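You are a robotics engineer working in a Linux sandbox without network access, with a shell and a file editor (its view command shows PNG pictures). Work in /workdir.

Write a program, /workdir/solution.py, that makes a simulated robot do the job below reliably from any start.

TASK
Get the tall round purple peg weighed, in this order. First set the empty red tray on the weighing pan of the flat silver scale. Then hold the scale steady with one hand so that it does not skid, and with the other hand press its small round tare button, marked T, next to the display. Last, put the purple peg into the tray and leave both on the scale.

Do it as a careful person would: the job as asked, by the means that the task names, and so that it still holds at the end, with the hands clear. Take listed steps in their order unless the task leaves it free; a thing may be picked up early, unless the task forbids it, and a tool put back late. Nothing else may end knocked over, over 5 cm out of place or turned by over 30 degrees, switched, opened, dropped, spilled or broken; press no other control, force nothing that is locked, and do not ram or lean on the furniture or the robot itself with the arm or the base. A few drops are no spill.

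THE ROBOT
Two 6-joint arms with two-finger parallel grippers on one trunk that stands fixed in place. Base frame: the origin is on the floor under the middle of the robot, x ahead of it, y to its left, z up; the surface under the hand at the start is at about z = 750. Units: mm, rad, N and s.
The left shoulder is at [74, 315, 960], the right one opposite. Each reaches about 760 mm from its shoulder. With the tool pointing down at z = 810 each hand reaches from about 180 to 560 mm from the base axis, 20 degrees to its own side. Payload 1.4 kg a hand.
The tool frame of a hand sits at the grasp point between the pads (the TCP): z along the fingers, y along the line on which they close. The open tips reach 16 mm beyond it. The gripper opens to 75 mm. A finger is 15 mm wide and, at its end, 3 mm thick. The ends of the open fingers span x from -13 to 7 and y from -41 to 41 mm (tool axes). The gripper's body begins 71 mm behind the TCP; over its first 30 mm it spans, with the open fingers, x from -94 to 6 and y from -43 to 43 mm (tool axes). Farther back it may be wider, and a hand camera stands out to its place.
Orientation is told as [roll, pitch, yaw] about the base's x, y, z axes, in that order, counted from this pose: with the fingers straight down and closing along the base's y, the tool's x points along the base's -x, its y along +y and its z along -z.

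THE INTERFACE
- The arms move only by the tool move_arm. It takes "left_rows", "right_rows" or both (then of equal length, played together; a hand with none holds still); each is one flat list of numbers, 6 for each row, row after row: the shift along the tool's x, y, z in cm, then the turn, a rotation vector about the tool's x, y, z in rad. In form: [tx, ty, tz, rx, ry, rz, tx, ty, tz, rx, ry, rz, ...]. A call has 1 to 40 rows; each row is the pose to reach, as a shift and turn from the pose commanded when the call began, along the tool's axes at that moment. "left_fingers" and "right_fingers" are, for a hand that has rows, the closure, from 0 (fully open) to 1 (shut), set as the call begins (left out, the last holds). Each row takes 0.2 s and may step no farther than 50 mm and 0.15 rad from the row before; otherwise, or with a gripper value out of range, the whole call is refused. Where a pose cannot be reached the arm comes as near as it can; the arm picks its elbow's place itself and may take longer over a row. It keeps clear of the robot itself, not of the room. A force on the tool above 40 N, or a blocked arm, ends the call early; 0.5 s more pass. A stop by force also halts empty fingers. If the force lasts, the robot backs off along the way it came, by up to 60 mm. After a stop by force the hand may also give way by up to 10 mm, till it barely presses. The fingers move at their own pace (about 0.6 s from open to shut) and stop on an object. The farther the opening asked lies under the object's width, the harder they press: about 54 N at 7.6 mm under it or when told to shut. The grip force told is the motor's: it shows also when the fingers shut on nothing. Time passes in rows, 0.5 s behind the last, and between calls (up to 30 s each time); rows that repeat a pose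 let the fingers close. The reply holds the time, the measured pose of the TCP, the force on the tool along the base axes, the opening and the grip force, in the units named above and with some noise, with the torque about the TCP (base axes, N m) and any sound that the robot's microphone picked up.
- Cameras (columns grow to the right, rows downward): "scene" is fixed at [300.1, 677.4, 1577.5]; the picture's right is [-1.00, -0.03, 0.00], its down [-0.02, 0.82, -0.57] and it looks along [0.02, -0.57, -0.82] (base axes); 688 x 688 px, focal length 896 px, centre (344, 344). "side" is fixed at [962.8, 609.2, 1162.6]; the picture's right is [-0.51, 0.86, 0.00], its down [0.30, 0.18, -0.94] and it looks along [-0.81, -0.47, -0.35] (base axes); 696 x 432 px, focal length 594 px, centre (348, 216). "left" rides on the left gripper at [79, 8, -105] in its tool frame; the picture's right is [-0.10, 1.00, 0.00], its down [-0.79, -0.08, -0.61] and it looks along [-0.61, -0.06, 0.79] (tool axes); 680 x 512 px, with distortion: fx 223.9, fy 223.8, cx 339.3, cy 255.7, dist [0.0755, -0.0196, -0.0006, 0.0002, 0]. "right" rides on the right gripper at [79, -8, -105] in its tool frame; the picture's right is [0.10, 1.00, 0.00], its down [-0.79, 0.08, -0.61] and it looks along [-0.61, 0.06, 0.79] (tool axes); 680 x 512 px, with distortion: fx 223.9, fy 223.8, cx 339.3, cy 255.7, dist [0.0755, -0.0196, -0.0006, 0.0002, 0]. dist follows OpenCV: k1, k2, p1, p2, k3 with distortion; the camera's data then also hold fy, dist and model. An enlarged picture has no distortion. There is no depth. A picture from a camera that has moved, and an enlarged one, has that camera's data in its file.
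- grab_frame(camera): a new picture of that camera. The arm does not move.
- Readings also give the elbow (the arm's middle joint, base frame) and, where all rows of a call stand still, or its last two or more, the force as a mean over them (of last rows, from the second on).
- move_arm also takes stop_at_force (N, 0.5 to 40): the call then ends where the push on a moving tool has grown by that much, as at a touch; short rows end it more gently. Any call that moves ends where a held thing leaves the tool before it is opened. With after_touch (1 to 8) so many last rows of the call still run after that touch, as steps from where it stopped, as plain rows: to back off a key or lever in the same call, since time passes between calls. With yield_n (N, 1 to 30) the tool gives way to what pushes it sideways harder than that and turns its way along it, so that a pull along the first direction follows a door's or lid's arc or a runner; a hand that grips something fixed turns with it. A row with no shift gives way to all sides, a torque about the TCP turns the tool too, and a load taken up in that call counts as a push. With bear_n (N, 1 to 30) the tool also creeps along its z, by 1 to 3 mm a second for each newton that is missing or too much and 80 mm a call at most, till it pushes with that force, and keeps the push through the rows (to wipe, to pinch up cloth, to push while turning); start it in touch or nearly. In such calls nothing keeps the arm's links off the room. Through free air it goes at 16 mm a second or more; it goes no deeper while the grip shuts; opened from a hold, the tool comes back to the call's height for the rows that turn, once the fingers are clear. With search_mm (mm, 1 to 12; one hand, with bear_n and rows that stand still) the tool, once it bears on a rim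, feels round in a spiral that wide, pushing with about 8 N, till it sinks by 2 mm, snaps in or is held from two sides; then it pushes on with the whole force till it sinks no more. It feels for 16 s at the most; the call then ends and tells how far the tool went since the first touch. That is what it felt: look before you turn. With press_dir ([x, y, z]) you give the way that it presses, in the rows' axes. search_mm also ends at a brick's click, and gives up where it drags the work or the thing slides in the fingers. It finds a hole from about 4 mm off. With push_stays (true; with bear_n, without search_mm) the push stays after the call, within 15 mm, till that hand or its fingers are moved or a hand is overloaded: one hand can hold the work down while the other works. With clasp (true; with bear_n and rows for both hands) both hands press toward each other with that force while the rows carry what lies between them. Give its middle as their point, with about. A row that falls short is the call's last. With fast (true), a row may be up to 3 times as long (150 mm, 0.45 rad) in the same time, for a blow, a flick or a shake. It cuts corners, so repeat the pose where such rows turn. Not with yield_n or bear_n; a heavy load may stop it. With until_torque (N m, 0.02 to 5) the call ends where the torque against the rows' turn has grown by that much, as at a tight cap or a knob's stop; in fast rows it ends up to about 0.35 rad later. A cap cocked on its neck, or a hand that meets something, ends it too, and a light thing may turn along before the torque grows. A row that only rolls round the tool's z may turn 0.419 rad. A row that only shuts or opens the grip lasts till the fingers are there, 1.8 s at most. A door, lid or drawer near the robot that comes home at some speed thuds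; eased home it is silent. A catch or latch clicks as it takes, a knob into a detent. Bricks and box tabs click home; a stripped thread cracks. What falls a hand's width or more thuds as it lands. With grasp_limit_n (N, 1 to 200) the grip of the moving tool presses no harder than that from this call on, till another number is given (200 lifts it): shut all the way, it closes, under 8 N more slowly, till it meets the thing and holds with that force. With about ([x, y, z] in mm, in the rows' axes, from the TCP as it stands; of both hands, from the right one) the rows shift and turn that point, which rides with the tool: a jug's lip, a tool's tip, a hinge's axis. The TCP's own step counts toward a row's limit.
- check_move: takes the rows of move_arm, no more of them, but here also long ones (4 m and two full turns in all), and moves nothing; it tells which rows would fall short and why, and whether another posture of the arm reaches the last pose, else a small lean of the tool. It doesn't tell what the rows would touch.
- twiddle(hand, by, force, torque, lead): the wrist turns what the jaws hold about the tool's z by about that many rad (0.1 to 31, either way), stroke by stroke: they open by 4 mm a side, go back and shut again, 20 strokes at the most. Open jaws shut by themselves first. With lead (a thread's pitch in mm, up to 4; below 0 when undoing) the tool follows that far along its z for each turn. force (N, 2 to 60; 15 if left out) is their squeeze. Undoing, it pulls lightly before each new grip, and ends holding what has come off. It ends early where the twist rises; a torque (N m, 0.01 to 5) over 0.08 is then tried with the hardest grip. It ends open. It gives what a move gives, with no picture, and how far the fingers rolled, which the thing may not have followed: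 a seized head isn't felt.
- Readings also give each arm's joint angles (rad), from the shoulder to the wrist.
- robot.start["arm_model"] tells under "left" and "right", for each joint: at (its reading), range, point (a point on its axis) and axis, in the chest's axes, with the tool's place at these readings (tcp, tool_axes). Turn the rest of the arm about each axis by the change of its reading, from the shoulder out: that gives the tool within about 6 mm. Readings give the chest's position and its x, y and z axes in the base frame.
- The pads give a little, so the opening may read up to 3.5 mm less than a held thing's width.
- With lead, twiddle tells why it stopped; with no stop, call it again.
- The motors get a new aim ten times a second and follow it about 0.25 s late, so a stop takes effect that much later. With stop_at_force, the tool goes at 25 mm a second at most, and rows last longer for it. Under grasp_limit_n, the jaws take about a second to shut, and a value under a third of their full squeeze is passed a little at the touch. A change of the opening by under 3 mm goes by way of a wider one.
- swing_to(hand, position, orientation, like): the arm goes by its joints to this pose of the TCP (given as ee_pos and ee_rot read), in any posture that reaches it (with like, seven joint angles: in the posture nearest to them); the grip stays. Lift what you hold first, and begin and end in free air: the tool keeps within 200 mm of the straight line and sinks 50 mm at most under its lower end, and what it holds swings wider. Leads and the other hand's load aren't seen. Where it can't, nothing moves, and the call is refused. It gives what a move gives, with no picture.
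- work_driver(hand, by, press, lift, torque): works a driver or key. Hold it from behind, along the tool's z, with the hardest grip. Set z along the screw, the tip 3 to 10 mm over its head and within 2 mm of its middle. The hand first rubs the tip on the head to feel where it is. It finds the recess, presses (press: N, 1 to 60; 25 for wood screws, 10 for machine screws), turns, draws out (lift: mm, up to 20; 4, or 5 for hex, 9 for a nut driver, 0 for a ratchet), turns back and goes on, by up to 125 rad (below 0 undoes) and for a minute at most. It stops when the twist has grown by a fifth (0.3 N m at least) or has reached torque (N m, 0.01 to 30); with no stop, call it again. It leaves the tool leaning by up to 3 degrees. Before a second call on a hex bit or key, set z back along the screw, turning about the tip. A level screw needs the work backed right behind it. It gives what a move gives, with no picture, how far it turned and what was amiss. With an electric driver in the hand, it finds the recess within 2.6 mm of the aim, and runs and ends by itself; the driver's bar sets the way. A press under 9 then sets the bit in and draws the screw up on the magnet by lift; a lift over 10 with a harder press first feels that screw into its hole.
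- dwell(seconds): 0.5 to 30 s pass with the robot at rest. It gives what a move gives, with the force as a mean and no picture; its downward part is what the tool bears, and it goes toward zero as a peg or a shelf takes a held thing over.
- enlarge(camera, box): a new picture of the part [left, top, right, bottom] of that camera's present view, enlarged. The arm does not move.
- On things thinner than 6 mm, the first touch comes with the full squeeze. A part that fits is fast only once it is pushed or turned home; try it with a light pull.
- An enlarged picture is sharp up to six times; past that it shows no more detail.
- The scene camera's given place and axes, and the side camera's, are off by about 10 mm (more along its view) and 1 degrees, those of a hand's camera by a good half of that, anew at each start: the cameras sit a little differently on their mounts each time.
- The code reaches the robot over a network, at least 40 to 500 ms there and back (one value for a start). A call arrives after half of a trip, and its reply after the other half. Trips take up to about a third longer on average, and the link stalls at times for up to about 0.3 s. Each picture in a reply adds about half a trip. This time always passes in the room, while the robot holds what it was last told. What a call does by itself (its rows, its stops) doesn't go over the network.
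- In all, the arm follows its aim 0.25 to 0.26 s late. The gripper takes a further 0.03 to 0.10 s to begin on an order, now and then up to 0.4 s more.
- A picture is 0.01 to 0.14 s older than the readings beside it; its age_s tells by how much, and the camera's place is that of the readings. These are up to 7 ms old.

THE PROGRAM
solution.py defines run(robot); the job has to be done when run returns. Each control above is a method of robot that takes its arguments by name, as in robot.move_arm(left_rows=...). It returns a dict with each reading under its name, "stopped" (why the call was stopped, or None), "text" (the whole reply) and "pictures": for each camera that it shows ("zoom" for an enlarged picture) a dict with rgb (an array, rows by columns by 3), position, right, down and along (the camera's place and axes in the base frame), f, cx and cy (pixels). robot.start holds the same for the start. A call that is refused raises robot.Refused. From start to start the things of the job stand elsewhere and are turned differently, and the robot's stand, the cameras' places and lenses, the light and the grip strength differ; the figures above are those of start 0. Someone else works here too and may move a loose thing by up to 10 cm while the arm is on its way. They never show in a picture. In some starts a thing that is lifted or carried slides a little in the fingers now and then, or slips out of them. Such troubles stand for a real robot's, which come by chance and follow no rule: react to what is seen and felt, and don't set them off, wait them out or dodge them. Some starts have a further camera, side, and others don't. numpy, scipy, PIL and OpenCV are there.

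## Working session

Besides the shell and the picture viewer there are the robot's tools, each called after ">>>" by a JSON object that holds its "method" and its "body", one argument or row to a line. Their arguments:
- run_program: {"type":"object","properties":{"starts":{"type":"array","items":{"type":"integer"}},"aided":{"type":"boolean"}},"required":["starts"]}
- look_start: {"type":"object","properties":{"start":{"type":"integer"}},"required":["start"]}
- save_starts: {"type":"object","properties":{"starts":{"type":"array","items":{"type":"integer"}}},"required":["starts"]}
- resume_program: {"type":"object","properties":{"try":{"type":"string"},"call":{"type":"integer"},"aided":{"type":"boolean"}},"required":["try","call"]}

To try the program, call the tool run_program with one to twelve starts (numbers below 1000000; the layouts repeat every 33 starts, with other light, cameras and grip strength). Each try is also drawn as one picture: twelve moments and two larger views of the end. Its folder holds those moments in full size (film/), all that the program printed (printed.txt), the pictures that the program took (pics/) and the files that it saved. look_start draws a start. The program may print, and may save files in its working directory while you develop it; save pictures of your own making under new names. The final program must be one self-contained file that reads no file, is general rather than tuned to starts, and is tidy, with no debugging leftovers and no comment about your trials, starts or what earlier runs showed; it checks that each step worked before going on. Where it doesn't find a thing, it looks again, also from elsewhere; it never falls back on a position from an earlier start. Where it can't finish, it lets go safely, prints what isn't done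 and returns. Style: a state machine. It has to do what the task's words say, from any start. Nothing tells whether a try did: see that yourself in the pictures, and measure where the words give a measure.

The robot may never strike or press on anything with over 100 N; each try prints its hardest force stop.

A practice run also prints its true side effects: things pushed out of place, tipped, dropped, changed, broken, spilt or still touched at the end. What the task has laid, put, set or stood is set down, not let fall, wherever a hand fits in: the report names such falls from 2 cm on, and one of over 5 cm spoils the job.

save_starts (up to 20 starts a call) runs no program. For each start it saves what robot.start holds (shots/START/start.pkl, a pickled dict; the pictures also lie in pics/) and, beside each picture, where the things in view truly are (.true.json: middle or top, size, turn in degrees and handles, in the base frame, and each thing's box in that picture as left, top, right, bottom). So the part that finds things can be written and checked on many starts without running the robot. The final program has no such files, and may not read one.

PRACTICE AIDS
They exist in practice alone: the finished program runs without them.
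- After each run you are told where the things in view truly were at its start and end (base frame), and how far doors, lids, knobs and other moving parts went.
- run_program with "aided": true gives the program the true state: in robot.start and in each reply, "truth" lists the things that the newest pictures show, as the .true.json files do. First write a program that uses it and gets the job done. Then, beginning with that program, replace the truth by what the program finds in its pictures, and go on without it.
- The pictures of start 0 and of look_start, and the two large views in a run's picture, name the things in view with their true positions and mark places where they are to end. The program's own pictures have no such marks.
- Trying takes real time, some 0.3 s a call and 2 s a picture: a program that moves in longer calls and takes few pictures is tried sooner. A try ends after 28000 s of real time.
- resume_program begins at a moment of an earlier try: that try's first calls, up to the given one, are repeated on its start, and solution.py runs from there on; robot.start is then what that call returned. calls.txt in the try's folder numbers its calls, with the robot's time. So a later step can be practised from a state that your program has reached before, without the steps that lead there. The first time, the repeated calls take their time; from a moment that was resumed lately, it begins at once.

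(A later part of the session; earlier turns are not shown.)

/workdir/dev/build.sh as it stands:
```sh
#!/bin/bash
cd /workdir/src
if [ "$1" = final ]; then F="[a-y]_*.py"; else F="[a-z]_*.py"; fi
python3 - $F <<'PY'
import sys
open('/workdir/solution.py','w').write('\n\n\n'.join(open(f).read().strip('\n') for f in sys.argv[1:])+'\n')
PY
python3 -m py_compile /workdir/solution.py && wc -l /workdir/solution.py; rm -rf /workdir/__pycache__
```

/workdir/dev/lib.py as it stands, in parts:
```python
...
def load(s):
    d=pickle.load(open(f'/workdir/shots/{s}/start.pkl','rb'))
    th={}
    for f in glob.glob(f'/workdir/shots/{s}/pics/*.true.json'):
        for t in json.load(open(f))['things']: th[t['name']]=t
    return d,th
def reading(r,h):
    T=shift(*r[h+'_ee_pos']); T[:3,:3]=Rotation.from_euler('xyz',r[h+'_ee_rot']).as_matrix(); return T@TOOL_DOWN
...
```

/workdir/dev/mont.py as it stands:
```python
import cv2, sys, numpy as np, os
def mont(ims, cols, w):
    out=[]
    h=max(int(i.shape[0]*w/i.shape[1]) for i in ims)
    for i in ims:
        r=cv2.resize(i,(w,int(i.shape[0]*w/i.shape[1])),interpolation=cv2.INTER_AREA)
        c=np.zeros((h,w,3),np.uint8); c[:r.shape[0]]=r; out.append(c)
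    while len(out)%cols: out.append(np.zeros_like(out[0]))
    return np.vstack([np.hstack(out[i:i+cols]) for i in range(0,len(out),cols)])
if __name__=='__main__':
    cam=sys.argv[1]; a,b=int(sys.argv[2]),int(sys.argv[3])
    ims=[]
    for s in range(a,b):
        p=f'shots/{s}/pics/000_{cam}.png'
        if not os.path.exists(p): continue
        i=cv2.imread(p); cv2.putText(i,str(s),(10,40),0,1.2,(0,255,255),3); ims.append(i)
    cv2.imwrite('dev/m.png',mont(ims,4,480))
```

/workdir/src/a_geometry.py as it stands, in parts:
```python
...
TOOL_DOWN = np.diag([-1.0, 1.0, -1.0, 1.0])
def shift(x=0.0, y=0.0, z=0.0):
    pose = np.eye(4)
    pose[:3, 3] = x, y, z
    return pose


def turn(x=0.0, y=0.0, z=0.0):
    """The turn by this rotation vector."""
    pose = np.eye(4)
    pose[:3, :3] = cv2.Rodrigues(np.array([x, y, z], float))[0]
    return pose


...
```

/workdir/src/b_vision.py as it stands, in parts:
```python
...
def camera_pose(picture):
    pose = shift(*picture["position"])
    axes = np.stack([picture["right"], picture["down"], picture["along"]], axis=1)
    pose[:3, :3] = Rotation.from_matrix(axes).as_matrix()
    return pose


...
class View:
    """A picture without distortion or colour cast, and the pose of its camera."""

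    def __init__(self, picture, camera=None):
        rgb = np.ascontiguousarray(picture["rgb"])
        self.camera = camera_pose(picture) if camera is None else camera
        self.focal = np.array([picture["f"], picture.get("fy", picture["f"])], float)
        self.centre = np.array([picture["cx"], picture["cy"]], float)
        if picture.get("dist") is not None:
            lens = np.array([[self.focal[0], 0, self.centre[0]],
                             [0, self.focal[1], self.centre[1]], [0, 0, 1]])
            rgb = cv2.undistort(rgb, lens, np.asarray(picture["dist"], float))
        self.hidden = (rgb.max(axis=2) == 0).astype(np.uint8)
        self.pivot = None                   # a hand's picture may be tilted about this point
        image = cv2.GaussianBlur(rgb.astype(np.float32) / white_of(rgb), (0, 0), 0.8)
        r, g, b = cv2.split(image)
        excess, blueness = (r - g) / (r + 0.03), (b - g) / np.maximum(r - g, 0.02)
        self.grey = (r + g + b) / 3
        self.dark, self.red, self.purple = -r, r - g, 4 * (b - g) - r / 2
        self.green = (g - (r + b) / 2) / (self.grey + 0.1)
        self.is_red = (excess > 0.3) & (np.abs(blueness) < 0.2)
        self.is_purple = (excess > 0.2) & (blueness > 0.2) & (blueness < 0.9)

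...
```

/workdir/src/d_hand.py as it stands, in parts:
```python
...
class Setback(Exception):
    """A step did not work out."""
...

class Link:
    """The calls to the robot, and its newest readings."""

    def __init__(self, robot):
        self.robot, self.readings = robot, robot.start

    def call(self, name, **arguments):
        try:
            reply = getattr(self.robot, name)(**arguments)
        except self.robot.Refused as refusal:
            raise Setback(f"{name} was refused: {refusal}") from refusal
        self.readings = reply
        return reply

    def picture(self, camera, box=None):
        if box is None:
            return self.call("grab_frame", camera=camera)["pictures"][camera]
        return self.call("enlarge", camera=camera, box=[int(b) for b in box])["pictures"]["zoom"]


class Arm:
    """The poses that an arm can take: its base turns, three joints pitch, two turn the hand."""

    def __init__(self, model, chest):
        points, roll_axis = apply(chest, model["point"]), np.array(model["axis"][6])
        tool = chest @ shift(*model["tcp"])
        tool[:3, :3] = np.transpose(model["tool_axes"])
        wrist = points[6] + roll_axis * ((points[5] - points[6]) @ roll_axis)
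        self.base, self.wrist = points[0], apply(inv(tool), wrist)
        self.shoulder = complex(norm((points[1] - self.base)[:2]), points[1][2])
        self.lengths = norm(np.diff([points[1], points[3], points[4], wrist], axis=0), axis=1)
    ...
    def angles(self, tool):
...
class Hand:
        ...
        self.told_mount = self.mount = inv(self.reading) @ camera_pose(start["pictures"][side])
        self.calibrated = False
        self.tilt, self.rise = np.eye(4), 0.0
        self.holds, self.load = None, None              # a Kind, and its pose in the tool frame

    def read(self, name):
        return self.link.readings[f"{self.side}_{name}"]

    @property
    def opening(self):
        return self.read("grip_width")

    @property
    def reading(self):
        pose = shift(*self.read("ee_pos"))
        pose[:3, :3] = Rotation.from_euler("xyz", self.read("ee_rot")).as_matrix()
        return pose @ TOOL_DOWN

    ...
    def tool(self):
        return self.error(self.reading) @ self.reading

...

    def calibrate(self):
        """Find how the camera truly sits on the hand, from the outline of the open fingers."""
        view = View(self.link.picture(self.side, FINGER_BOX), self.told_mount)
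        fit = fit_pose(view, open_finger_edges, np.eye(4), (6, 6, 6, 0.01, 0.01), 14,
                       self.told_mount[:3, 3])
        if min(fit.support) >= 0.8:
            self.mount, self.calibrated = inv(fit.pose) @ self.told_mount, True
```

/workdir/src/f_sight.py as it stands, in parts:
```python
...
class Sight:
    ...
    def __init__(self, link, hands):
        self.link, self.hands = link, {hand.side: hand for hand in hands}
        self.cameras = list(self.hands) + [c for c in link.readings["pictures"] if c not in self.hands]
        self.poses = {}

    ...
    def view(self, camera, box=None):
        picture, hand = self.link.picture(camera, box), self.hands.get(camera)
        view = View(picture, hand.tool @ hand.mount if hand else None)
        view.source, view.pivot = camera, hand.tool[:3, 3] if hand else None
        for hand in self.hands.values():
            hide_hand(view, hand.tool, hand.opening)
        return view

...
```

```bash
cd /workdir/dev; python3 - <<'EOF'
import pickle
L=pickle.load(open('/workdir/runs/006_start0/log.pkl','rb'))
for n,k,r in L[1:]: print(n,list(r)); print(r['text'])
L=pickle.load(open('/workdir/runs/004_start0/log.pkl','rb'))
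for i in (15,16,21,23): print(list(L[i][4]))
EOF
grep -n "grab_frame" ../runs/004_start0/solution.py; cat ../runs/004_start0/solution.py | head -40
```

```text
move_arm ['stopped', 'text', 'time', 'left_ee_pos', 'left_ee_rot', 'left_force', 'left_moment', 'left_grip_width', 'left_grasp_force', 'left_joint angles', 'left_elbow', 'right_ee_pos', 'right_ee_rot', 'right_force', 'right_moment', 'right_grip_width', 'right_grasp_force', 'right_joint angles', 'right_elbow', "left joints allow a turn about the tool's z of", 'chest position', 'chest axes', 'pictures']
time: 2.5
left_ee_pos: [299.5, 330.0, 953.8]
left_ee_rot: [-0.003, -0.157, -0.002]
left_force: [0.8, 1.0, 1.0]
left_moment: [-0.05, 0.0, -0.05]
left_grip_width: 75.1
left_grasp_force: 0.1
left_joint angles: [-0.119, -0.091, 0.0, 2.0, 1.075, 1.548, -0.12]
left_elbow: [56.1, 299.9, 1223.1]
right_ee_pos: [267.8, -53.0, 969.1]
right_ee_rot: [-0.002, -0.003, 0.003]
right_force: [-0.7, 0.7, 0.9]
right_moment: [0.0, 0.02, -0.01]
right_grip_width: 75.1
right_grasp_force: 0.1
right_joint angles: [0.778, 0.311, 0.0, 1.508, 1.323, 1.574, 0.773]
right_elbow: [132.0, -229.0, 1211.0]
left joints allow a turn about the tool's z of: [2.094, -2.269]
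chest position: [0.1, -0.0, 959.9]
chest axes: [[1.0, 0.0, 0.0], [0.0, 1.0, 0.0], [0.0, 0.0, 1.0]]
move_arm ['stopped', 'text', 'time', 'left_ee_pos', 'left_ee_rot', 'left_force', 'left_moment', 'left_grip_width', 'left_grasp_force', 'left_joint angles', 'left_elbow', 'right_ee_pos', 'right_ee_rot', 'right_force', 'right_moment', 'right_grip_width', 'right_grasp_force', 'right_joint angles', 'right_elbow', "right joints allow a turn about the tool's z of", 'chest position', 'chest axes', 'pictures']
time: 5.4
left_ee_pos: [299.4, 329.9, 953.6]
left_ee_rot: [-0.003, -0.157, -0.004]
left_force: [-0.5, 0.5, 2.1]
left_moment: [-0.03, 0.05, -0.04]
left_grip_width: 75.1
left_grasp_force: 0.0
left_joint angles: [-0.119, -0.091, 0.0, 2.0, 1.075, 1.548, -0.12]
left_elbow: [56.1, 299.9, 1223.1]
right_ee_pos: [300.4, -329.3, 951.2]
right_ee_rot: [-0.006, -0.15, -0.004]
right_force: [-1.0, 1.3, 0.0]
right_moment: [-0.06, 0.04, -0.03]
right_grip_width: 75.1
right_grasp_force: 0.1
right_joint angles: [-0.108, -0.08, 0.0, 2.002, 1.072, 1.56, -0.105]
right_elbow: [59.1, -300.0, 1223.1]
right joints allow a turn about the tool's z of: [2.269, -2.094]
chest position: [0.1, -0.0, 959.9]
chest axes: [[1.0, 0.0, 0.0], [0.0, 1.0, 0.0], [0.0, 0.0, 1.0]]
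enlarge ['stopped', 'text', '2.88 times; it has an f, cx and cy of its own', 'pictures']
2.88 times; it has an f, cx and cy of its own
['stopped', 'text', 'time', 'left_ee_pos', 'left_ee_rot', 'left_force', 'left_mean force', 'left_still pressing with', 'left_moment', 'left_grip_width', 'left_grasp_force', 'left_joint angles', 'left_elbow', 'right_ee_pos', 'right_ee_rot', 'right_force', 'right_mean force', 'right_moment', 'right_grip_width', 'right_grasp_force', 'right_joint angles', 'right_elbow', "left joints allow a turn about the tool's z of", 'chest position', 'chest axes', 'truth', 'pictures']
['stopped', 'text', 'time', 'left_ee_pos', 'left_ee_rot', 'left_force', 'left_still pressing with', 'left_moment', 'left_grip_width', 'left_grasp_force', 'left_joint angles', 'left_elbow', 'right_ee_pos', 'right_ee_rot', 'right_force', 'right_moment', 'right_grip_width', 'right_grasp_force', 'right_joint angles', 'right_elbow', "right joints allow a turn about the tool's z of", 'chest position', 'chest axes', 'truth', 'pictures']
['stopped', 'text', 'time', 'left_ee_pos', 'left_ee_rot', 'left_force', 'left_mean force', 'left_still pressing with', 'left_moment', 'left_grip_width', 'left_grasp_force', 'left_joint angles', 'left_elbow', 'right_ee_pos', 'right_ee_rot', 'right_force', 'right_mean force', 'right_moment', 'right_grip_width', 'right_grasp_force', 'right_joint angles', 'right_elbow', "right joints allow a turn about the tool's z of", 'chest position', 'chest axes', 'heard', 'truth', 'pictures']
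['stopped', 'text', 'time', 'left_ee_pos', 'left_ee_rot', 'left_force', 'left_moment', 'left_grip_width', 'left_grasp_force', 'left_joint angles', 'left_elbow', 'right_ee_pos', 'right_ee_rot', 'right_force', 'right_moment', 'right_grip_width', 'right_grasp_force', 'right_joint angles', 'right_elbow', "left joints allow a turn about the tool's z of", 'chest position', 'chest axes', 'truth', 'pictures']
16:        r=robot.enlarge(camera=cam,box=box) if box else robot.grab_frame(camera=cam)
import numpy as np, pickle, time
from scipy.spatial.transform import Rotation as Rot
R0=np.diag([-1.,1.,-1.])
def rot(rpy): return Rot.from_euler('xyz',rpy).as_matrix()@R0
def Rz(a): return Rot.from_euler('z',a).as_matrix()
def Rx(a): return Rot.from_euler('x',a).as_matrix()
LOG=[]
def run(robot):
    S={'r':robot.start}
    cmd={h:(np.array(robot.start[h+'_ee_pos']),rot(robot.start[h+'_ee_rot'])) for h in('left','right')}
    def show(r,tag,h):
        extra=[l for l in r['text'].split('\n') if not l.startswith(('left','right','chest','time'))]
        print('==',tag,'|',r[h+'_ee_pos'],r[h+'_ee_rot'],'F',r[h+'_force'],'w',r[h+'_grip_width'],r[h+'_grasp_force'],r['stopped'],extra)
        S['r']=r
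    def pic(tag,cam,box=None):
        r=robot.enlarge(camera=cam,box=box) if box else robot.grab_frame(camera=cam)
        LOG.append((tag,cam,box,list(r['pictures'].values())[0],S['r'],r.get('truth')))
    def rows(h,p,R,v=30):
        p0,Ra=cmd[h]
        d=Ra.T@(np.array(p,float)-p0); w=Rot.from_matrix(Ra.T@R).as_rotvec()
        n=int(max(np.linalg.norm(d)/v,np.linalg.norm(w)/0.12))+1
        return [float(x) for i in range(1,n+1) for x in list(d*i/n/10)+list(w*i/n)]
    def go(h,p,R,v=30,**k):
        r=robot.move_arm(**{h+'_rows':rows(h,p,R,v)},**k)
        cmd[h]=(np.array(p,float),R); show(r,f'{h} {np.round(p)} {k}',h); return r
    def still(h,n,**k):
        r=robot.move_arm(**{h+'_rows':[0.]*6*n},**k); show(r,f'{h} still {k}',h); return r
    T={t['name']:t for t in robot.start['truth']}
    tr,sc,pg=T['sorting tray'],T['bench scale'],T['thick peg']
    Z=np.array([0,0,1.])
    sy=np.radians(sc['yaw']); ty=np.radians((tr['yaw']+110)%180-110)
    def SP(x,y,z): return Rz(sy)@[x,y,0]+[*sc['centre'][:2],z]
    RR=Rz(sy+np.pi/2)@R0
    go('right',SP(110,-86,900),RR); pic('r_scale','right')
    R=Rz(ty)@R0
    g=np.array([*tr['centre'][:2],772])-48.5*R[:,1]
    go('left',g+130*Z,R); pic('l_tray_hi','left')
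    go('left',g+55*Z,R); pic('l_tray','left')
    go('left',g,R,10); pic('l_tray_lo','left')
    still('left',4,left_fingers=1); pic('l_tray_grip','left')
```

```bash
cd /workdir/src; python3 - <<'EOF'
p='d_hand.py'; s=open(p).read()
old=s[s.index('class Link:'):s.index('class Arm:')]
s=s.replace(old,'''class Link:
    """The calls to the robot, its newest readings and the tool poses as read."""

    def __init__(self, robot):
        self.robot, self.readings, self.tools = robot, None, {}
        self.keep(robot.start)

    def keep(self, readings):
        self.readings = readings
        for side in ("left", "right"):
            pose = shift(*readings[f"{side}_ee_pos"])
            pose[:3, :3] = Rotation.from_euler("xyz", readings[f"{side}_ee_rot"]).as_matrix()
            self.tools[side] = pose @ TOOL_DOWN

    def call(self, name, **arguments):
        try:
            reply = getattr(self.robot, name)(**arguments)
        except self.robot.Refused as refusal:
            raise Setback(f"{name} was refused: {refusal}") from refusal
        if "left_ee_pos" in reply:
            self.keep(reply)
        return reply

    def picture(self, camera, box=None):
        if box is None:
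            return self.call("grab_frame", camera=camera)["pictures"][camera]
        return self.call("enlarge", camera=camera, box=[int(b) for b in box])["pictures"]["zoom"]


''')
old=s[s.index('        pose = shift(*self.read("ee_pos"))'):s.index('    @property\n    def tool')]
s=s.replace(old,'''        return self.link.tools[self.side]

''')
s=s.replace('''    def calibrate(self):''','''    def view(self, box=None):
        picture = self.link.picture(self.side, box)
        self.link.tools[self.side] = camera_pose(picture) @ inv(self.told_mount)
        return View(picture, self.tool @ self.mount, self.tool[:3, 3])

    def calibrate(self):''')
open(p,'w').write(s)
p='b_vision.py'; s=open(p).read()
s=s.replace("def __init__(self, picture, camera=None):","def __init__(self, picture, camera=None, pivot=None):")
s=s.replace("self.pivot = None                   #","self.pivot = pivot                  #")
open(p,'w').write(s)
p='f_sight.py'; s=open(p).read()
s=s.replace('''        picture, hand = self.link.picture(camera, box), self.hands.get(camera)
        view = View(picture, hand.tool @ hand.mount if hand else None)
        view.source, view.pivot = camera, hand.tool[:3, 3] if hand else None
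''','''        view = (self.hands[camera].view(box) if camera in self.hands
                else View(self.link.picture(camera, box)))
        view.source = camera
''')
s=s.replace('link.readings["pictures"]','link.robot.start["pictures"]')
open(p,'w').write(s)
EOF
../dev/build.sh
```

```text
1364 /workdir/solution.py
```

>>> {"method": "run_program", "body": {
  "starts": [0]
}}

```text
start 0: the program ran to its end; ended at 227 s after 169 calls; force stops 0; side effects: none; picture: runs/007_start0/film.png
truly, at the start (base frame, mm): sorting tray middle [478.0, 351.0, 764.0], turned -80.0 degrees; bench scale pan top [428.0, 68.0, 768.0], turned -101.0 degrees; bench scale middle [410.0, 71.0, 759.0], turned -101.0 degrees; bench scale tare button middle [315.0, 33.0, 769.0], slid to -0.0 (shut 0.0, open 2.0); thick peg middle [247.0, -231.0, 785.0], turned 160.0 degrees; dial middle [220.0, 670.0, 798.0], turned to 0.0 degrees (shut 0.0, open 355.0); kitchen timer middle [220.0, 670.0, 767.0], turned -80.0 degrees; cube middle [246.0, -363.0, 762.0], turned -26.0 degrees; small spray bottle middle [520.0, 670.0, 862.0], turned -70.0 degrees; sponge middle [540.0, 510.0, 766.0]
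truly, at the end (base frame, mm): sorting tray middle [429.0, 66.0, 782.0], turned 79.0 degrees; bench scale pan top [428.0, 67.0, 768.0], turned -100.0 degrees; bench scale middle [410.0, 71.0, 759.0], turned -100.0 degrees; bench scale tare button middle [315.0, 32.0, 769.0], slid to -0.0 (shut 0.0, open 2.0); thick peg middle [426.0, 44.0, 807.0], turned 161.0 degrees; cube middle [246.0, -363.0, 762.0], turned -26.0 degrees; cube middle [295.0, -483.0, 797.0], turned -44.0 degrees; plain wooden block middle [295.0, -477.0, 767.0], turned -63.0 degrees; cube middle [175.0, -460.0, 762.0], turned -82.0 degrees; cube middle [421.0, -493.0, 762.0], turned -28.0 degrees; cube middle [217.0, -518.0, 762.0], turned -63.0 degrees; cube middle [301.0, -569.0, 787.0], turned -56.0 degrees; cube middle [300.0, -570.0, 762.0], turned -60.0 degrees; cube middle [266.0, -571.0, 762.0], turned -90.0 degrees; plain wooden block middle [412.0, -552.0, 767.0], turned -61.0 degrees; cube middle [485.0, -509.0, 762.0], turned -26.0 degrees
truly, parts that move: bench scale tare button slides from 0 (shut) to 2 (open) mm: -0 at the start, -0 to 2 on the way, -0 at the end; dial turns from 0 (shut) to 355 (open) degrees: 0 at the start, 0 to 0 on the way, 0 at the end; small spray bottle trigger turns from 0 (shut) to 20 (open) degrees: -0 at the start, -0 to -0 on the way, -0 at the end
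grasp_tray: the tray is somewhere else
press_tare: the right hand does not see the scale
press_tare: the scale is somewhere else
set_peg: the right hand was stopped: stopped in row 2 (right hand): the force on the tool changed by as much as was asked; the commanded pose now lies on the row's line, as far along as the tool got
Done: the peg stands in the tray on the tared scale.
calls 170 cpu 18
```

```bash
cd /workdir/dev; python3 replay.py 007 "range(0,0)" | cut -c1-170
```

```text
== prepare tilt [[0.0, 0.0, 0.0], [0.0, 0.0, 0.0]]
  1 2s l n9 d[ -86 -184   53]  -> [300 330 953] F[1 1 1] w75.1 
  2 5s r n11 d[ -31 -277   20]  -> [ 301 -330  951] F[-1  2  1] w75.1 
== survey tilt [[0.0, 0.0, 0.0], [0.0, 0.0, 0.0]]
      pic5 left scale q0.92 [394  63 751] yaw-104 lean0.02
      pic8 side scale q0.92 [425  84 761] yaw-99 lean0.02
      pic9 side scale q0.91 [432  91 765] yaw-100 lean0.02
      pic5 left tray q1.00 [483 336 741] yaw96 lean0.06
      pic7 scene tray q0.94 [491 347 736] yaw101 lean0.08
      pic8 side tray q1.00 [471 346 745] yaw100 lean0.02
      pic10 side tray q0.91 [469 345 743] yaw100 lean0.01
      pic6 right peg q1.00 [ 238 -250  743] yaw-1 lean0.05
      pic7 scene peg q0.77 [ 253 -283  760] yaw-78 lean1.57
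      pic8 side peg q1.00 [ 236 -249  748] yaw-2 lean0.00
      pic11 right peg q0.98 [ 238 -250  745] yaw-2 lean0.05
== grasp_tray tilt [[0.0, 0.0, 0.0], [0.0, 0.0, 0.0]]
 12 15s l n22 d[-220   14  106]  -> [533 343 882] F[-5 -2 -1] w75.1 
 13 16s l n3 d[0 0 0] {'left_fingers': 0.3866666666666667} -> [534 344 882] F[-8 -1 -2] w46.1 
 14 18s l n2 d[0 0 0]  -> [534 344 882] F[-7 -1 -1] w46.1 
      pic15 left tray q0.97 [472 351 750] yaw98 lean0.05
 16 20s l n4 d[-4  1 67]  -> [528 356 820] F[0 0 1] w46.1 
      pic17 left tray q0.88 [411 332 743] yaw96 lean0.05
grasp_tray: the tray is somewhere else
== grasp_tray tilt [[0.3, 0.6, 3.1], [0.0, 0.0, 0.0]]
 18 22s l n4 d[ -7   4 -62]  -> [524 356 868] F[ 0  0 -2] w46.1 
 19 23s l n2 d[ -1  -3 -14]  -> [530 356 882] F[5 1 0] w46.1 
 20 25s l n4 d[29 69  5]  -> [465 321 882] F[9 0 0] w46.1 
 21 26s l n3 d[0 0 0] {'left_fingers': 0.3866666666666667} -> [464 320 881] F[5 0 1] w46.1 
 22 27s l n2 d[1 0 2]  -> [465 320 881] F[3 0 0] w46.1 
      pic23 left tray q1.00 [419 319 753] yaw97 lean0.04
 24 29s l n4 d[  8 -12  63]  -> [478 322 825] F[ 0 -1  2] w46.1 
 25 30s l n2 d[1 2 9]  -> [472 321 813] F[-2 -1  0] w46.1 
      pic26 left tray q0.95 [422 324 750] yaw98 lean0.01
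 27 33s l n3 d[-6 -3 43] {'stop_at_force': 14} -> [474 332 774] F[ 0 -1  2] w46.1 
      pic28 left tray q0.95 [422 324 750] yaw97 lean0.01
 29 36s l n3 d[0 0 0] {'left_fingers': 1.0} -> [468 331 775] F[0 0 3] w2.3 
 30 37s l n4 d[ -5   5 -45]  -> [467 331 806] F[ 0  0 -3] w2.2 
 31 38s l n2 d[ -1   0 -15]  -> [468 331 820] F[ 0 -1 -3] w2.2 
      pic32 left tray q0.95 [422 324 796] yaw98 lean0.07 LOAD [ 4.8 44.1 27.7] lean[-0.01  0.07]
== set_tray tilt [[1.4, -1.9, 1.5], [0.0, 0.0, 0.0]]
 33 47s l n21 d[175  65 -11] {'stop_at_force': 14} -> [428 152 820] F[ 1  0 -1] w2.2 
 34 53s l n21 d[ 44 -78  -9] {'stop_at_force': 14} -> [381  75 815] F[ 2 -1 -2] w2.2 
      pic35 left tray q0.97 [429  68 792] yaw-100 lean0.02 LOAD [ 5.1 44.  30.4] lean[ 0.02 -0.01]
      pic35 left scale q0.95 [413  65 751] yaw-104 lean0.03
 36 55s l n2 d[ 0 -1 18] {'stop_at_force': 14} -> [383  70 805] F[1 0 1] w2.2 
 37 56s l n2 d[ 3 -3  7] {'stop_at_force': 14} -> [381  72 797] F[-1  1  2] w2.2 
      pic38 left tray q0.97 [429  61 775] yaw-104 lean0.01 LOAD [ 5.1 44.  30.5] lean[0.01 0.01]
      pic38 left scale q0.93 [412  66 750] yaw-104 lean0.00
 39 58s l n6 d[0 0 0] {'bear_n': 2} -> [382  71 790] F[0 0 3] w2.2 
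 40 60s l n3 d[0 0 0] {'left_fingers': 0.544} -> [383  71 788] F[0 0 2] w34.0 
 41 62s l n4 d[ -1  -1 -60]  -> [370  84 834] F[-1 -1 -2] w34.0 
== inspect tilt [[1.1, -0.0, 2.2], [0.0, 0.0, 0.0]]
 42 63s l n3 d[ -6   6 -48]  -> [371  83 883] F[ 0 -1 -2] w34.0 
 43 68s l n20 d[  1  20 -13]  -> [391  81 905] F[-4  3 -1] w34.0 
 44 69s l n3 d[0 0 0] {'left_fingers': 0.0} -> [391  81 907] F[-4  2 -2] w74.5 
      pic45 left scale q0.93 [409  74 752] yaw-103 lean0.03
      pic45 left tray q0.86 [433  63 765] yaw-103 lean0.09
== hold_scale tilt [[0.3, -1.7, -0.6], [0.0, 0.0, 0.0]]
 46 72s l n5 d[65 81 37]  -> [348 175 863] F[ 4 -1 -1] w74.5 
 47 74s l n3 d[0 0 0] {'left_fingers': 1.0} -> [347 174 863] F[ 3  0 -1] w0.0 
 48 75s l n2 d[ 0  0 -5]  -> [348 175 866] F[ 3 -1 -1] w0.0 
      pic49 left scale q0.98 [408  65 755] yaw-103 lean0.03
      pic49 left tray q0.90 [443  38 751] yaw-105 lean0.04
      pic49 left peg q1.00 [ 227 -241  747] yaw-4 lean0.01
 50 76s l n3 d[ 4 -4 48]  -> [343 160 829] F[0 1 2] w0.0 
 51 78s l n2 d[4 0 8]  -> [338 159 821] F[1 0 0] w0.0 
      pic52 left scale q0.95 [406  65 748] yaw-103 lean0.01
      pic52 left tray q0.81 [454  36 758] yaw-104 lean0.04
      pic52 left peg q1.00 [ 226 -243  746] yaw-3 lean0.01
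 53 80s l n3 d[-2  0 33] {'stop_at_force': 14} -> [337 147 790] F[0 1 2] w0.0 
      pic54 left scale q0.96 [407  64 752] yaw-104 lean0.03
 55 84s l n10 d[0 0 0] {'bear_n': 9, 'push_stays': True} -> [336 147 784] F[-1  2 11] w0.0 
== press_tare tilt [[1.9, 1.7, 1.7], [0.0, 0.0, 0.0]]
 56 87s r n14 d[ 10 335  79]  -> [300   1 870] F[-3 -3 -1] w75.1 
 57 89s r n3 d[0 0 0] {'right_fingers': 1.0} -> [302   2 871] F[-2 -2  0] w0.0 
 58 90s r n2 d[-1  2  3]  -> [303   5 868] F[-3 -3  0] w0.0 
      pic59 right tray q0.74 [452  92 759] yaw-95 lean0.05
press_tare: the right hand does not see the scale
== recover tilt [[1.9, 1.7, 1.7], [0.0, 0.0, 0.0]]
 60 92s r n2 d[  0   5 -16]  -> [302   4 877] F[ 1  0 -1] w0.0 
 61 94s r n3 d[0 0 0] {'right_fingers': 0.0} -> [302   5 879] F[ 0 -1 -1] w74.5 
 62 96s l n5 d[  0 -33 -94]  -> [333 147 861] F[ 2  0 -2] w0.0 
 63 97s l n2 d[ -3  -7 -21]  -> [336 146 884] F[-1  0 -3] w0.0 
 64 99s l n3 d[0 0 0] {'left_fingers': 0.0} -> [336 146 886] F[-1  1 -1] w74.5 
== survey tilt [[1.9, 1.7, 1.7], [0.0, 0.0, 0.0]]
      pic65 left scale q0.95 [405  66 748] yaw-104 lean0.00
      pic66 right scale q0.95 [410  84 754] yaw-95 lean0.06
      pic67 scene scale q0.95 [420  76 745] yaw-100 lean0.01
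      pic69 scene scale q0.92 [419  77 745] yaw-101 lean0.01
      pic65 left tray q1.00 [450  53 741] yaw76 lean0.04
      pic68 side tray q0.86 [406  41 756] yaw81 lean0.03
      pic70 left tray q0.91 [449  54 743] yaw76 lean0.06
      pic65 left peg q1.00 [ 225 -230  747] yaw1 lean0.04
      pic68 side peg q1.00 [ 238 -247  748] yaw-4 lean0.00
      pic71 left peg q1.00 [ 226 -225  749] yaw4 lean0.03
== inspect tilt [[1.9, 1.7, 1.7], [0.0, 0.0, 0.0]]
 72 105s l n9 d[  78  141 -115]  -> [303 328 949] F[4 0 1] w74.5 
 73 107s r n6 d[-70  92   6]  -> [393  76 911] F[-6 -6 -2] w74.5 
 74 108s r n3 d[0 0 0] {'right_fingers': 0.0} -> [393  76 911] F[-6 -6 -2] w74.5 
      pic75 right scale q0.95 [415  75 755] yaw-94 lean0.04
      pic75 right tray q0.88 [433  68 765] yaw86 lean0.09
== hold_scale tilt [[1.9, 1.7, 1.7], [0.2, 2.1, -4.1]]
 76 112s r n16 d[   5 -405 -105]  -> [ 304 -329  952] F[3 1 0] w74.5 
 77 115s l n8 d[ -11 -159   93]  -> [326 169 865] F[-3  1  1] w74.5 
 78 117s l n3 d[0 0 0] {'left_fingers': 1.0} -> [326 169 865] F[-2  0  0] w0.0 
 79 118s l n2 d[-6 -2  1]  -> [334 166 865] F[-3  2  0] w0.0 
      pic80 left scale q0.94 [403  68 750] yaw-103 lean0.03
      pic80 left tray q0.93 [450  30 745] yaw74 lean0.07
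      pic80 left peg q1.00 [ 225 -237  750] yaw3 lean0.02
 81 120s l n3 d[-3  5 45]  -> [334 155 821] F[-4  0  0] w0.0 
      pic82 left scale q0.95 [405  67 750] yaw-103 lean0.01
      pic82 left tray q0.81 [436  39 758] yaw79 lean0.05
      pic82 left peg q0.98 [ 227 -237  751] yaw3 lean0.01
 83 122s l n3 d[-3  4 28] {'stop_at_force': 14} -> [339 149 795] F[-2  2  1] w0.0 
      pic84 left scale q0.91 [407  65 748] yaw-104 lean0.02
 85 126s l n10 d[0 0 0] {'bear_n': 9, 'push_stays': True} -> [342 147 784] F[-1  2 10] w0.0 
== press_tare tilt [[1.4, 0.5, 0.4], [0.2, 2.1, -4.1]]
 86 129s r n14 d[ 14 335  70]  -> [299   1 876] F[-2 -3  1] w74.5 
 87 131s r n3 d[0 0 0] {'right_fingers': 1.0} -> [300   2 877] F[ 0 -1  2] w0.0 
 88 132s r n2 d[-3  2  4]  -> [301   4 873] F[-3 -2  1] w0.0 
      pic89 right scale q0.87 [405  80 754] yaw-95 lean0.08
      pic89 right tray q0.90 [443  96 741] yaw84 lean0.13
press_tare: the scale is somewhere else
== press_tare tilt [[1.4, 0.5, 0.4], [4.4, 3.7, -3.5]]
 90 134s r n3 d[-1  5  2]  -> [304  11 874] F[-2 -2  0] w0.0 
 91 135s r n3 d[0 0 0] {'right_fingers': 1.0} -> [304  11 874] F[-2 -3 -1] w0.0 
 92 136s r n2 d[ 0 -3  1]  -> [304  10 872] F[-2 -2  0] w0.0 
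      pic93 right scale q0.92 [399  83 754] yaw-96 lean0.06
      pic93 right tray q0.71 [422  71 766] yaw85 lean0.02
 94 138s r n3 d[10  1 48]  -> [301  26 829] F[4 2 1] w0.0 
      pic95 right scale q0.85 [399  90 745] yaw-94 lean0.02
 96 140s r n2 d[-7 -2  8]  -> [305  24 819] F[-3 -1  1] w0.0 
      pic97 right scale q0.88 [402  87 750] yaw-94 lean0.01
 98 142s r n2 d[-7  1 -2]  -> [313  26 822] F[-3 -3  0] w0.0 
      pic99 right scale q0.89 [403  86 752] yaw-95 lean0.02
100 145s r n3 d[ 7 -2 29] {'stop_at_force': 14} -> [315  33 797] F[ 0 -1  1] w0.0 
101 146s r n2 d[ 4 -2  3] {'stop_at_force': 14} -> [311  33 793] F[0 0 2] w0.0 
      pic102 right scale q0.88 [403  89 745] yaw-94 lean0.04
103 148s r n2 d[-3  2  2] {'stop_at_force': 14} -> [310  34 789] F[-3 -3  1] w0.0 
104 149s r n2 d[-4  2 -2] {'stop_at_force': 14} -> [315  36 792] F[-3 -3  0] w0.0 
      pic105 right scale q0.87 [406  87 750] yaw-94 lean0.01
106 152s r n9 d[0 0 0] {'bear_n': 5} -> [314  35 785] F[-4 -6  7] w0.0  heard: click
107 153s r n3 d[ -4   0 -45]  -> [313  23 812] F[ 0  1 -2] w0.0 
108 154s r n2 d[ -3   4 -16]  -> [314  22 828] F[ 0  1 -2] w0.0 
109 156s r n1 d[0 0 0] {'seconds': 1.0} -> [314  22 828] F[ 0  1 -2] w0.0 
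110 157s l n3 d[  0  -1 -45]  -> [336 160 804] F[-1 -1 -2] w0.0 
111 158s l n2 d[ -8  -4 -22]  -> [347 160 826] F[-2  0 -1] w0.0 
== check_tare tilt [[1.4, 0.5, 0.4], [4.2, 4.2, 0.1]]
      pic112 right scale q0.91 [404  83 752] yaw-95 lean0.02
      pic113 right scale q0.95 [404  84 749] yaw-95 lean0.02
      pic113 digits None
      pic114 left scale q0.97 [407  69 751] yaw-103 lean0.01
      pic115 left scale q0.98 [407  70 751] yaw-103 lean0.01
      pic115 digits 1
== grasp_peg tilt [[1.4, 0.5, 0.4], [4.2, 4.2, 0.1]]
116 162s l n4 d[ -1 -18 -56]  -> [347 160 884] F[ 0 -1 -1] w0.0 
117 164s l n8 d[  84  126 -112]  -> [305 330 954] F[3 0 1] w0.0 
118 166s l n3 d[0 0 0] {'left_fingers': 0.0} -> [304 330 954] F[2 0 0] w75.1 
119 167s r n4 d[ -6  16 -54]  -> [314  20 883] F[ 0 -1 -2] w0.0 
120 171s r n12 d[  79 -246 -105]  -> [ 217 -233  912] F[2 3 1] w0.0 
121 172s r n3 d[0 0 0] {'right_fingers': 0.1466666666666666} -> [ 216 -235  913] F[-1  0  1] w64.1 
122 173s r n2 d[6 1 3]  -> [ 212 -237  909] F[0 2 1] w64.1 
      pic123 right peg q1.00 [ 242 -228  745] yaw-1 lean0.08
      pic123 right tray q0.99 [425 125 730] yaw84 lean0.13
124 176s r n4 d[-4 -9 65]  -> [ 234 -234  848] F[-1  1  1] w64.1 
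      pic125 right peg q1.00 [ 245 -229  749] yaw-5 lean0.08
126 177s r n2 d[-4 -4 -3]  -> [ 235 -238  848] F[-1  1 -1] w64.1 
127 178s r n2 d[-6 -1 -3]  -> [ 240 -234  852] F[ 1  0 -2] w64.1 
      pic128 right peg q1.00 [ 244 -230  750] yaw-3 lean0.07
129 182s r n3 d[ 5  5 53] {'stop_at_force': 14} -> [ 251 -229  804] F[0 0 2] w64.1 
130 183s r n2 d[5 2 3] {'stop_at_force': 14} -> [ 246 -230  800] F[ 0 -1  1] w64.1 
      pic131 right peg q1.00 [ 248 -229  750] yaw-1 lean0.07
132 184s r n2 d[-5 -1  1] {'stop_at_force': 14} -> [ 246 -231  798] F[-2 -1  0] w64.1 
133 185s r n2 d[-5 -1 -1] {'stop_at_force': 14} -> [ 254 -228  801] F[0 0 0] w64.1 
      pic134 right peg q1.00 [ 248 -229  751] yaw2 lean0.07
135 187s r n3 d[0 0 0] {'right_fingers': 1.0} -> [ 254 -227  801] F[-1 -1  1] w26.6 
136 189s r n3 d[0 0 0] {'right_fingers': 1.0} -> [ 254 -227  801] F[0 0 1] w26.6 
137 190s r n4 d[-15  -6 -57]  -> [ 251 -228  856] F[ 0  0 -3] w26.5 
      pic138 right peg q1.00 [ 247 -233  802] yaw-1 lean0.06 LOAD [15.8 -0.  53. ] lean[ 0.04 -0.05]
139 192s r n2 d[-2 -1 -9]  -> [ 253 -228  867] F[-3 -4 -1] w26.5 
      pic140 right peg q1.00 [ 249 -232  812] yaw1 lean0.08 LOAD [15.6  0.  53.8] lean[ 0.05 -0.06]
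== set_peg tilt [[1.4, 0.5, 0.4], [4.2, 4.2, 0.1]]
141 196s r n19 d[-323  125   64]  -> [419  82 874] F[-5 -6 -2] w26.5 
      pic142 right peg q1.00 [418  80 818] yaw2 lean0.01 LOAD [16.  -0.1 53.2] lean[-0.    0.01]
      pic142 right tray q0.96 [428  71 772] yaw85 lean0.09
      pic142 right scale q0.94 [415  76 752] yaw-95 lean0.03
143 198s r n3 d[  3 -18   1]  -> [428  68 873] F[-6 -4 -1] w26.5 
      pic144 right peg q1.00 [427  67 813] yaw3 lean0.02 LOAD [16.  -0.1 53. ] lean[-0.    0.02]
      pic144 right tray q1.00 [435  71 768] yaw85 lean0.02
      pic144 right scale q0.95 [414  74 751] yaw-95 lean0.01
145 200s r n3 d[ 1  0 37] {'stop_at_force': 14} -> [429  71 861] F[3 2 1] w26.5 stopped in row 2 (right hand): the force on the tool changed by as much as was asked; the 
set_peg: the right hand was stopped: stopped in row 2 (right hand): the force on the tool changed by as much as was asked; the commanded pose now lies on the row's line, 
== recover tilt [[1.4, 0.5, 0.4], [2.4, 0.5, -4.6]]
146 201s l n3 d[0 0 0] {'left_fingers': 0.0} -> [303 330 954] F[1 0 0] w75.1 
== survey tilt [[1.4, 0.5, 0.4], [2.4, 0.5, -4.6]]
      pic147 left scale q0.91 [393  67 743] yaw-103 lean0.02
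      pic151 left scale q0.96 [394  65 742] yaw-104 lean0.03
      pic147 left tray q0.72 [422  43 749] yaw77 lean0.05
      pic148 right tray q1.00 [433  72 768] yaw85 lean0.01
      pic152 right tray q1.00 [433  72 768] yaw85 lean0.00
== set_peg tilt [[1.4, 0.5, 0.4], [2.4, 0.5, -4.6]]
153 205s r n2 d[-2  0 -9]  -> [428  69 870] F[-4 -2 -2] w26.5 
      pic154 right peg q1.00 [425  67 810] yaw3 lean0.02 LOAD [16.  -0.1 53.3] lean[ 0.01 -0.01]
155 207s r n3 d[  9 -18  -4]  -> [432  49 869] F[5 7 0] w26.5 
      pic156 right peg q1.00 [430  47 809] yaw3 lean0.01 LOAD [16.  -0.2 53.1] lean[ 0.01 -0.01]
      pic156 right tray q0.97 [431  72 768] yaw85 lean0.01
      pic156 right scale q0.98 [412  76 751] yaw-95 lean0.02
157 210s r n3 d[ 8  2 30] {'stop_at_force': 14} -> [432  51 845] F[3 3 1] w26.5 
158 211s r n2 d[4 0 6] {'stop_at_force': 14} -> [431  50 839] F[2 4 1] w26.5 
      pic159 right peg q1.00 [429  48 779] yaw4 lean0.01 LOAD [16.2 -0.2 53. ] lean[-0. -0.]
      pic159 right tray q0.91 [431  74 767] yaw85 lean0.00
      pic159 right scale q0.96 [411  77 751] yaw-95 lean0.02
160 213s r n6 d[0 0 0] {'bear_n': 2} -> [432  51 832] F[2 2 3] w26.5 
161 215s r n3 d[0 0 0] {'right_fingers': 0.21999999999999997} -> [431  50 826] F[-3 -4  1] w58.3 
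162 216s r n4 d[  0  -3 -60]  -> [419  38 871] F[-1 -2 -2] w58.3 
== inspect tilt [[1.4, 0.5, 0.4], [2.9, -0.1, -4.6]]
163 217s r n2 d[ -5  -1 -18]  -> [418  37 888] F[-1 -1 -2] w58.3 
164 220s r n11 d[ -1  45 -19]  -> [389  69 916] F[-3 -4 -2] w58.3 
165 222s r n3 d[0 0 0] {'right_fingers': 0.0} -> [389  68 912] F[1 1 0] w75.1 
      pic166 right scale q0.96 [408  80 750] yaw-94 lean0.05
      pic166 right tray q0.88 [433  70 765] yaw86 lean0.09
      pic166 right peg q1.00 [431  48 769] yaw-0 lean0.02
== finish tilt [[1.4, 0.5, 0.4], [0.6, 1.3, -4.9]]
      pic167 right scale q0.96 [410  73 750] yaw-94 lean0.01
      pic168 right scale q0.99 [410  73 749] yaw-94 lean0.02
      pic168 digits 2
169 227s r n16 d[  47 -401  -76]  -> [ 302 -328  956] F[3 0 1] w75.1 
Done: the peg stands in the tray on the tared scale.
```

View /workdir/runs/007_start0/film.png

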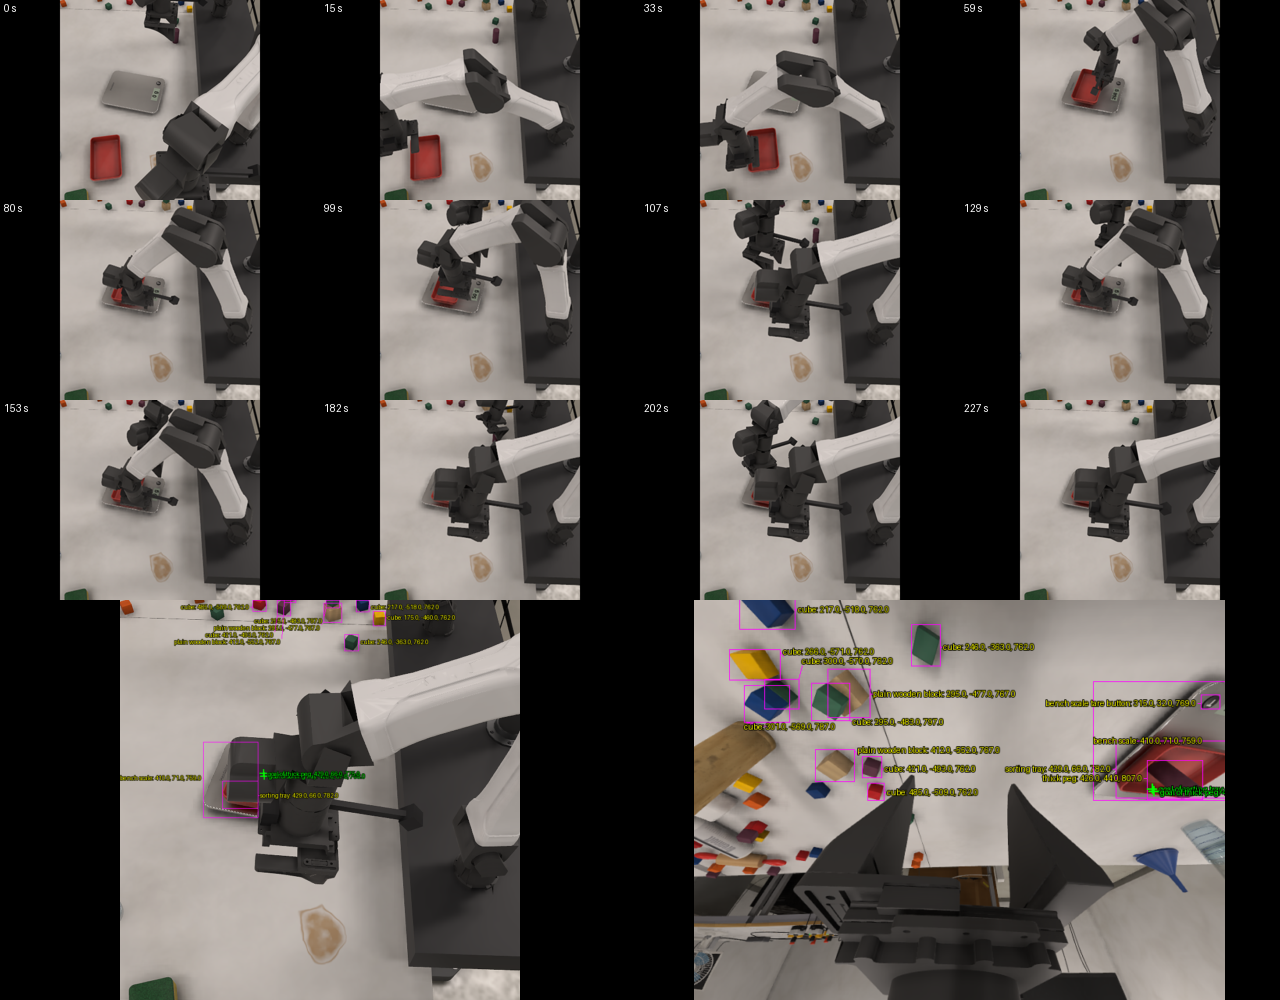

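```bash
cd /workdir/dev; cat > t16.py <<'EOF'
from lib import *
np.set_printoptions(precision=0,suppress=True,linewidth=200)
log=pickle.load(open(glob.glob(f'/workdir/runs/{sys.argv[1]}*/log.pkl')[0],'rb')); st=log[0][2]
h=sys.argv[2]
A=Arm(st['arm_model'][h],shift(*st['chest position'])); cmd=reading(st,h); q=A.angles(cmd)
for i,(n,k,r) in enumerate(log):
    if n=='move_arm' and h+'_rows' in k:
        row=np.array(k[h+'_rows'][-6:]); cmd=cmd@shift(*row[:3]*10)@turn(*row[3:])
        q2=A.angles(reading(r,h))
        print(i,'dq',' '.join(f'{x:5.0f}' for x in (q2-q)*1000),' | cmd-meas',' '.join(f'{x:4.0f}' for x in (A.angles(cmd)-q2)*1000),'BEAR' if 'bear_n' in k else '', 'STOP' if r['stopped'] else ''); q=q2
EOF
python3 t16.py 007 right | head -32;  python3 t16.py 007 left | head -24; python3 replay.py 007 "[17,23,28,32,35,38,45,49,59,89,102,113]" >/dev/null
```

```text
2 dq  -888  -388   492  -253   -14  -883  | cmd-meas   -6   -2    6   -3   -7   -6  
56 dq   842   452  -137  -417  -151  1097  | cmd-meas    1   11  -12   -2   -8    7  
57 dq    -3     3    -6     2    -7    -1  | cmd-meas    4    8   -6   -4   -1    8  
58 dq     3    16   -10    -1     2    13  | cmd-meas    3    5   -6   -4   -2    4  
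60 dq    -1    -3   -37    57    -1    -1  | cmd-meas    4  -18   -6    1   -2    4  
61 dq     2    -5    -1    -1    -1     0  | cmd-meas    2  -12   -5    2   -0    4  
73 dq    37   556 -1085   590   163   -31  | cmd-meas    5    8    2   -7    5   -1  
74 dq     0     0    -1     0    -0    -1  | cmd-meas    4    8    3   -7    6   -0  
76 dq  -871 -1048  1300  -268     6 -1070  | cmd-meas   -6   -6    5    7   -8   -9  
86 dq   832   447  -133  -400  -167  1084  | cmd-meas    6    5   -1  -12   -6   13  
87 dq     0    -2     4   -11    -4     3  | cmd-meas    6    7   -5   -1   -3    9  
88 dq     1    21   -12    -1    -0     7  | cmd-meas    5    7   -9   -1    2    7  
90 dq    36    20   -51    15    49  -121  | cmd-meas    5    8   -6    1    7    1  
91 dq     0    -0     0    -0     0     0  | cmd-meas    5    8   -6    1    7    0  
92 dq     1     5    -2     4     5    -4  | cmd-meas    3    6   -4    3    6   -3  
94 dq    58    88    54  -166    68    35  | cmd-meas    2    8    8   -9    4    5  
96 dq   -16    31     1   -26   -16   -22  | cmd-meas   -7   11   -9   -4   -9   -6  
98 dq   -19     9   -25     5   -20   -13  | cmd-meas   -5   10   -8    4   -8   -8  
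100 dq     8    68    10   -90     0     2  | cmd-meas    5    8    9  -10    4    4  
101 dq    12    -2    18   -16    12     6  | cmd-meas    3   10    7   -6    2   11  
103 dq    -9    34   -39    39   -30     3  | cmd-meas   -5   13  -12    7   -6    1  
104 dq    -7     4   -18    10    -6    -3  | cmd-meas   -7   12  -15   12   -9   -4  
106 dq    -6    20    -2    -7   -13    -1  | cmd-meas   -1   -8  -12   20    4   -2 BEAR 
107 dq   -20   -77     2    93    -9   -24  | cmd-meas   -1  -48  -25   60   11    2  
108 dq    -1   -43    -5    35     7     2  | cmd-meas   -0  -44  -34   67   10    5  
119 dq     0   -87  -114   207     8     1  | cmd-meas    2  -31  -51   67    5    5  
120 dq  -273  -924   742   182   136 -1147  | cmd-meas   -5  -29  -48   82   -1   -3  
121 dq    -9   -11     5     1    -2    -6  | cmd-meas    4  -18  -54   80    1    4  
122 dq     3     3    12     3     3    -6  | cmd-meas   -3  -16  -51   82   -4   -1  
124 dq   -45   222   129  -339     4    28  | cmd-meas   -8  -45  -36   86   -2    6  
126 dq   -27     0    -2     2     6    57  | cmd-meas   -3  -45  -55   90    1    7  
127 dq     4     1   -21     5     0     3  | cmd-meas   -1  -47  -51   91    4    6  
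1 dq  -700  -153   341  -333    30  -695  | cmd-meas   -2    5    9  -11   -4   -4  
12 dq    11  1030 -1183   358  -175 -1740  | cmd-meas    2   10   -2   -2    3   -2  
13 dq     2     5    -6     3     4     1  | cmd-meas    1    6    4   -5   -1   -2  
14 dq    -0     1    -1     1     0    -0  | cmd-meas    1    6    4   -4    2   -2  
16 dq    39    29   198  -221    28    83  | cmd-meas    3   18   -6    5    5    7  
18 dq     0     3  -196   227     0     1  | cmd-meas    3   -6  -19    9    4    6  
19 dq    -1   -12   -37    18    -1    -0  | cmd-meas    2  -13   -6    2    5    3  
20 dq   -65  -386   669  -315   -12   -40  | cmd-meas   -6   -8   -3    2   -7   -5  
21 dq    -1    -0     1    -0    -0     1  | cmd-meas   -5   -8   -5    3   -7   -5  
22 dq    -7     2    -3     2   -13    -7  | cmd-meas   -4   -2   -4    4   -5   -7  
24 dq     8   133    12  -125    14    -4  | cmd-meas    1   19   -3    2    1   -3  
25 dq     1    28     3     1     4    -1  | cmd-meas    3   14   -7    1    3   -0  
27 dq    28    70    45  -124     3    20  | cmd-meas    5   18   -2    1    7    4  
29 dq     2    -0    -0    22     8     6  | cmd-meas    2   18   -2  -21   -1   -2  
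30 dq     1   -56   -36    98     0    -2  | cmd-meas    1   -8  -18   16   -2   -1  
31 dq     0   -18   -28    47    -0     0  | cmd-meas   -1  -12  -14    9   -2    1  
33 dq  -540   -42    72  -196   -27  1189  | cmd-meas   -3  -12    1   -2    0    4  
34 dq  -274  -161   295  -233   221  1444  | cmd-meas   -2  -13    0   -4   -3    3  
36 dq   -13     2    50   -92    -8    54  | cmd-meas   -1    3    8  -13   -5    6  
37 dq     0    12    16   -20     0     5  | cmd-meas    0   11   -5   -1   -7    4  
39 dq    -1    21     1   -22    -6     0  | cmd-meas    1  -10   -6   21   -1    4 BEAR 
40 dq     0     6     1   -10     1    -0  | cmd-meas    0  -16   -7   31   -2    4  
41 dq     5  -135    -4   164    -0     5  | cmd-meas    3  -29  -40   54   -1    6  
42 dq     1   -71  -107   178     0     3  | cmd-meas    2  -23  -46   54   -1    3  
```

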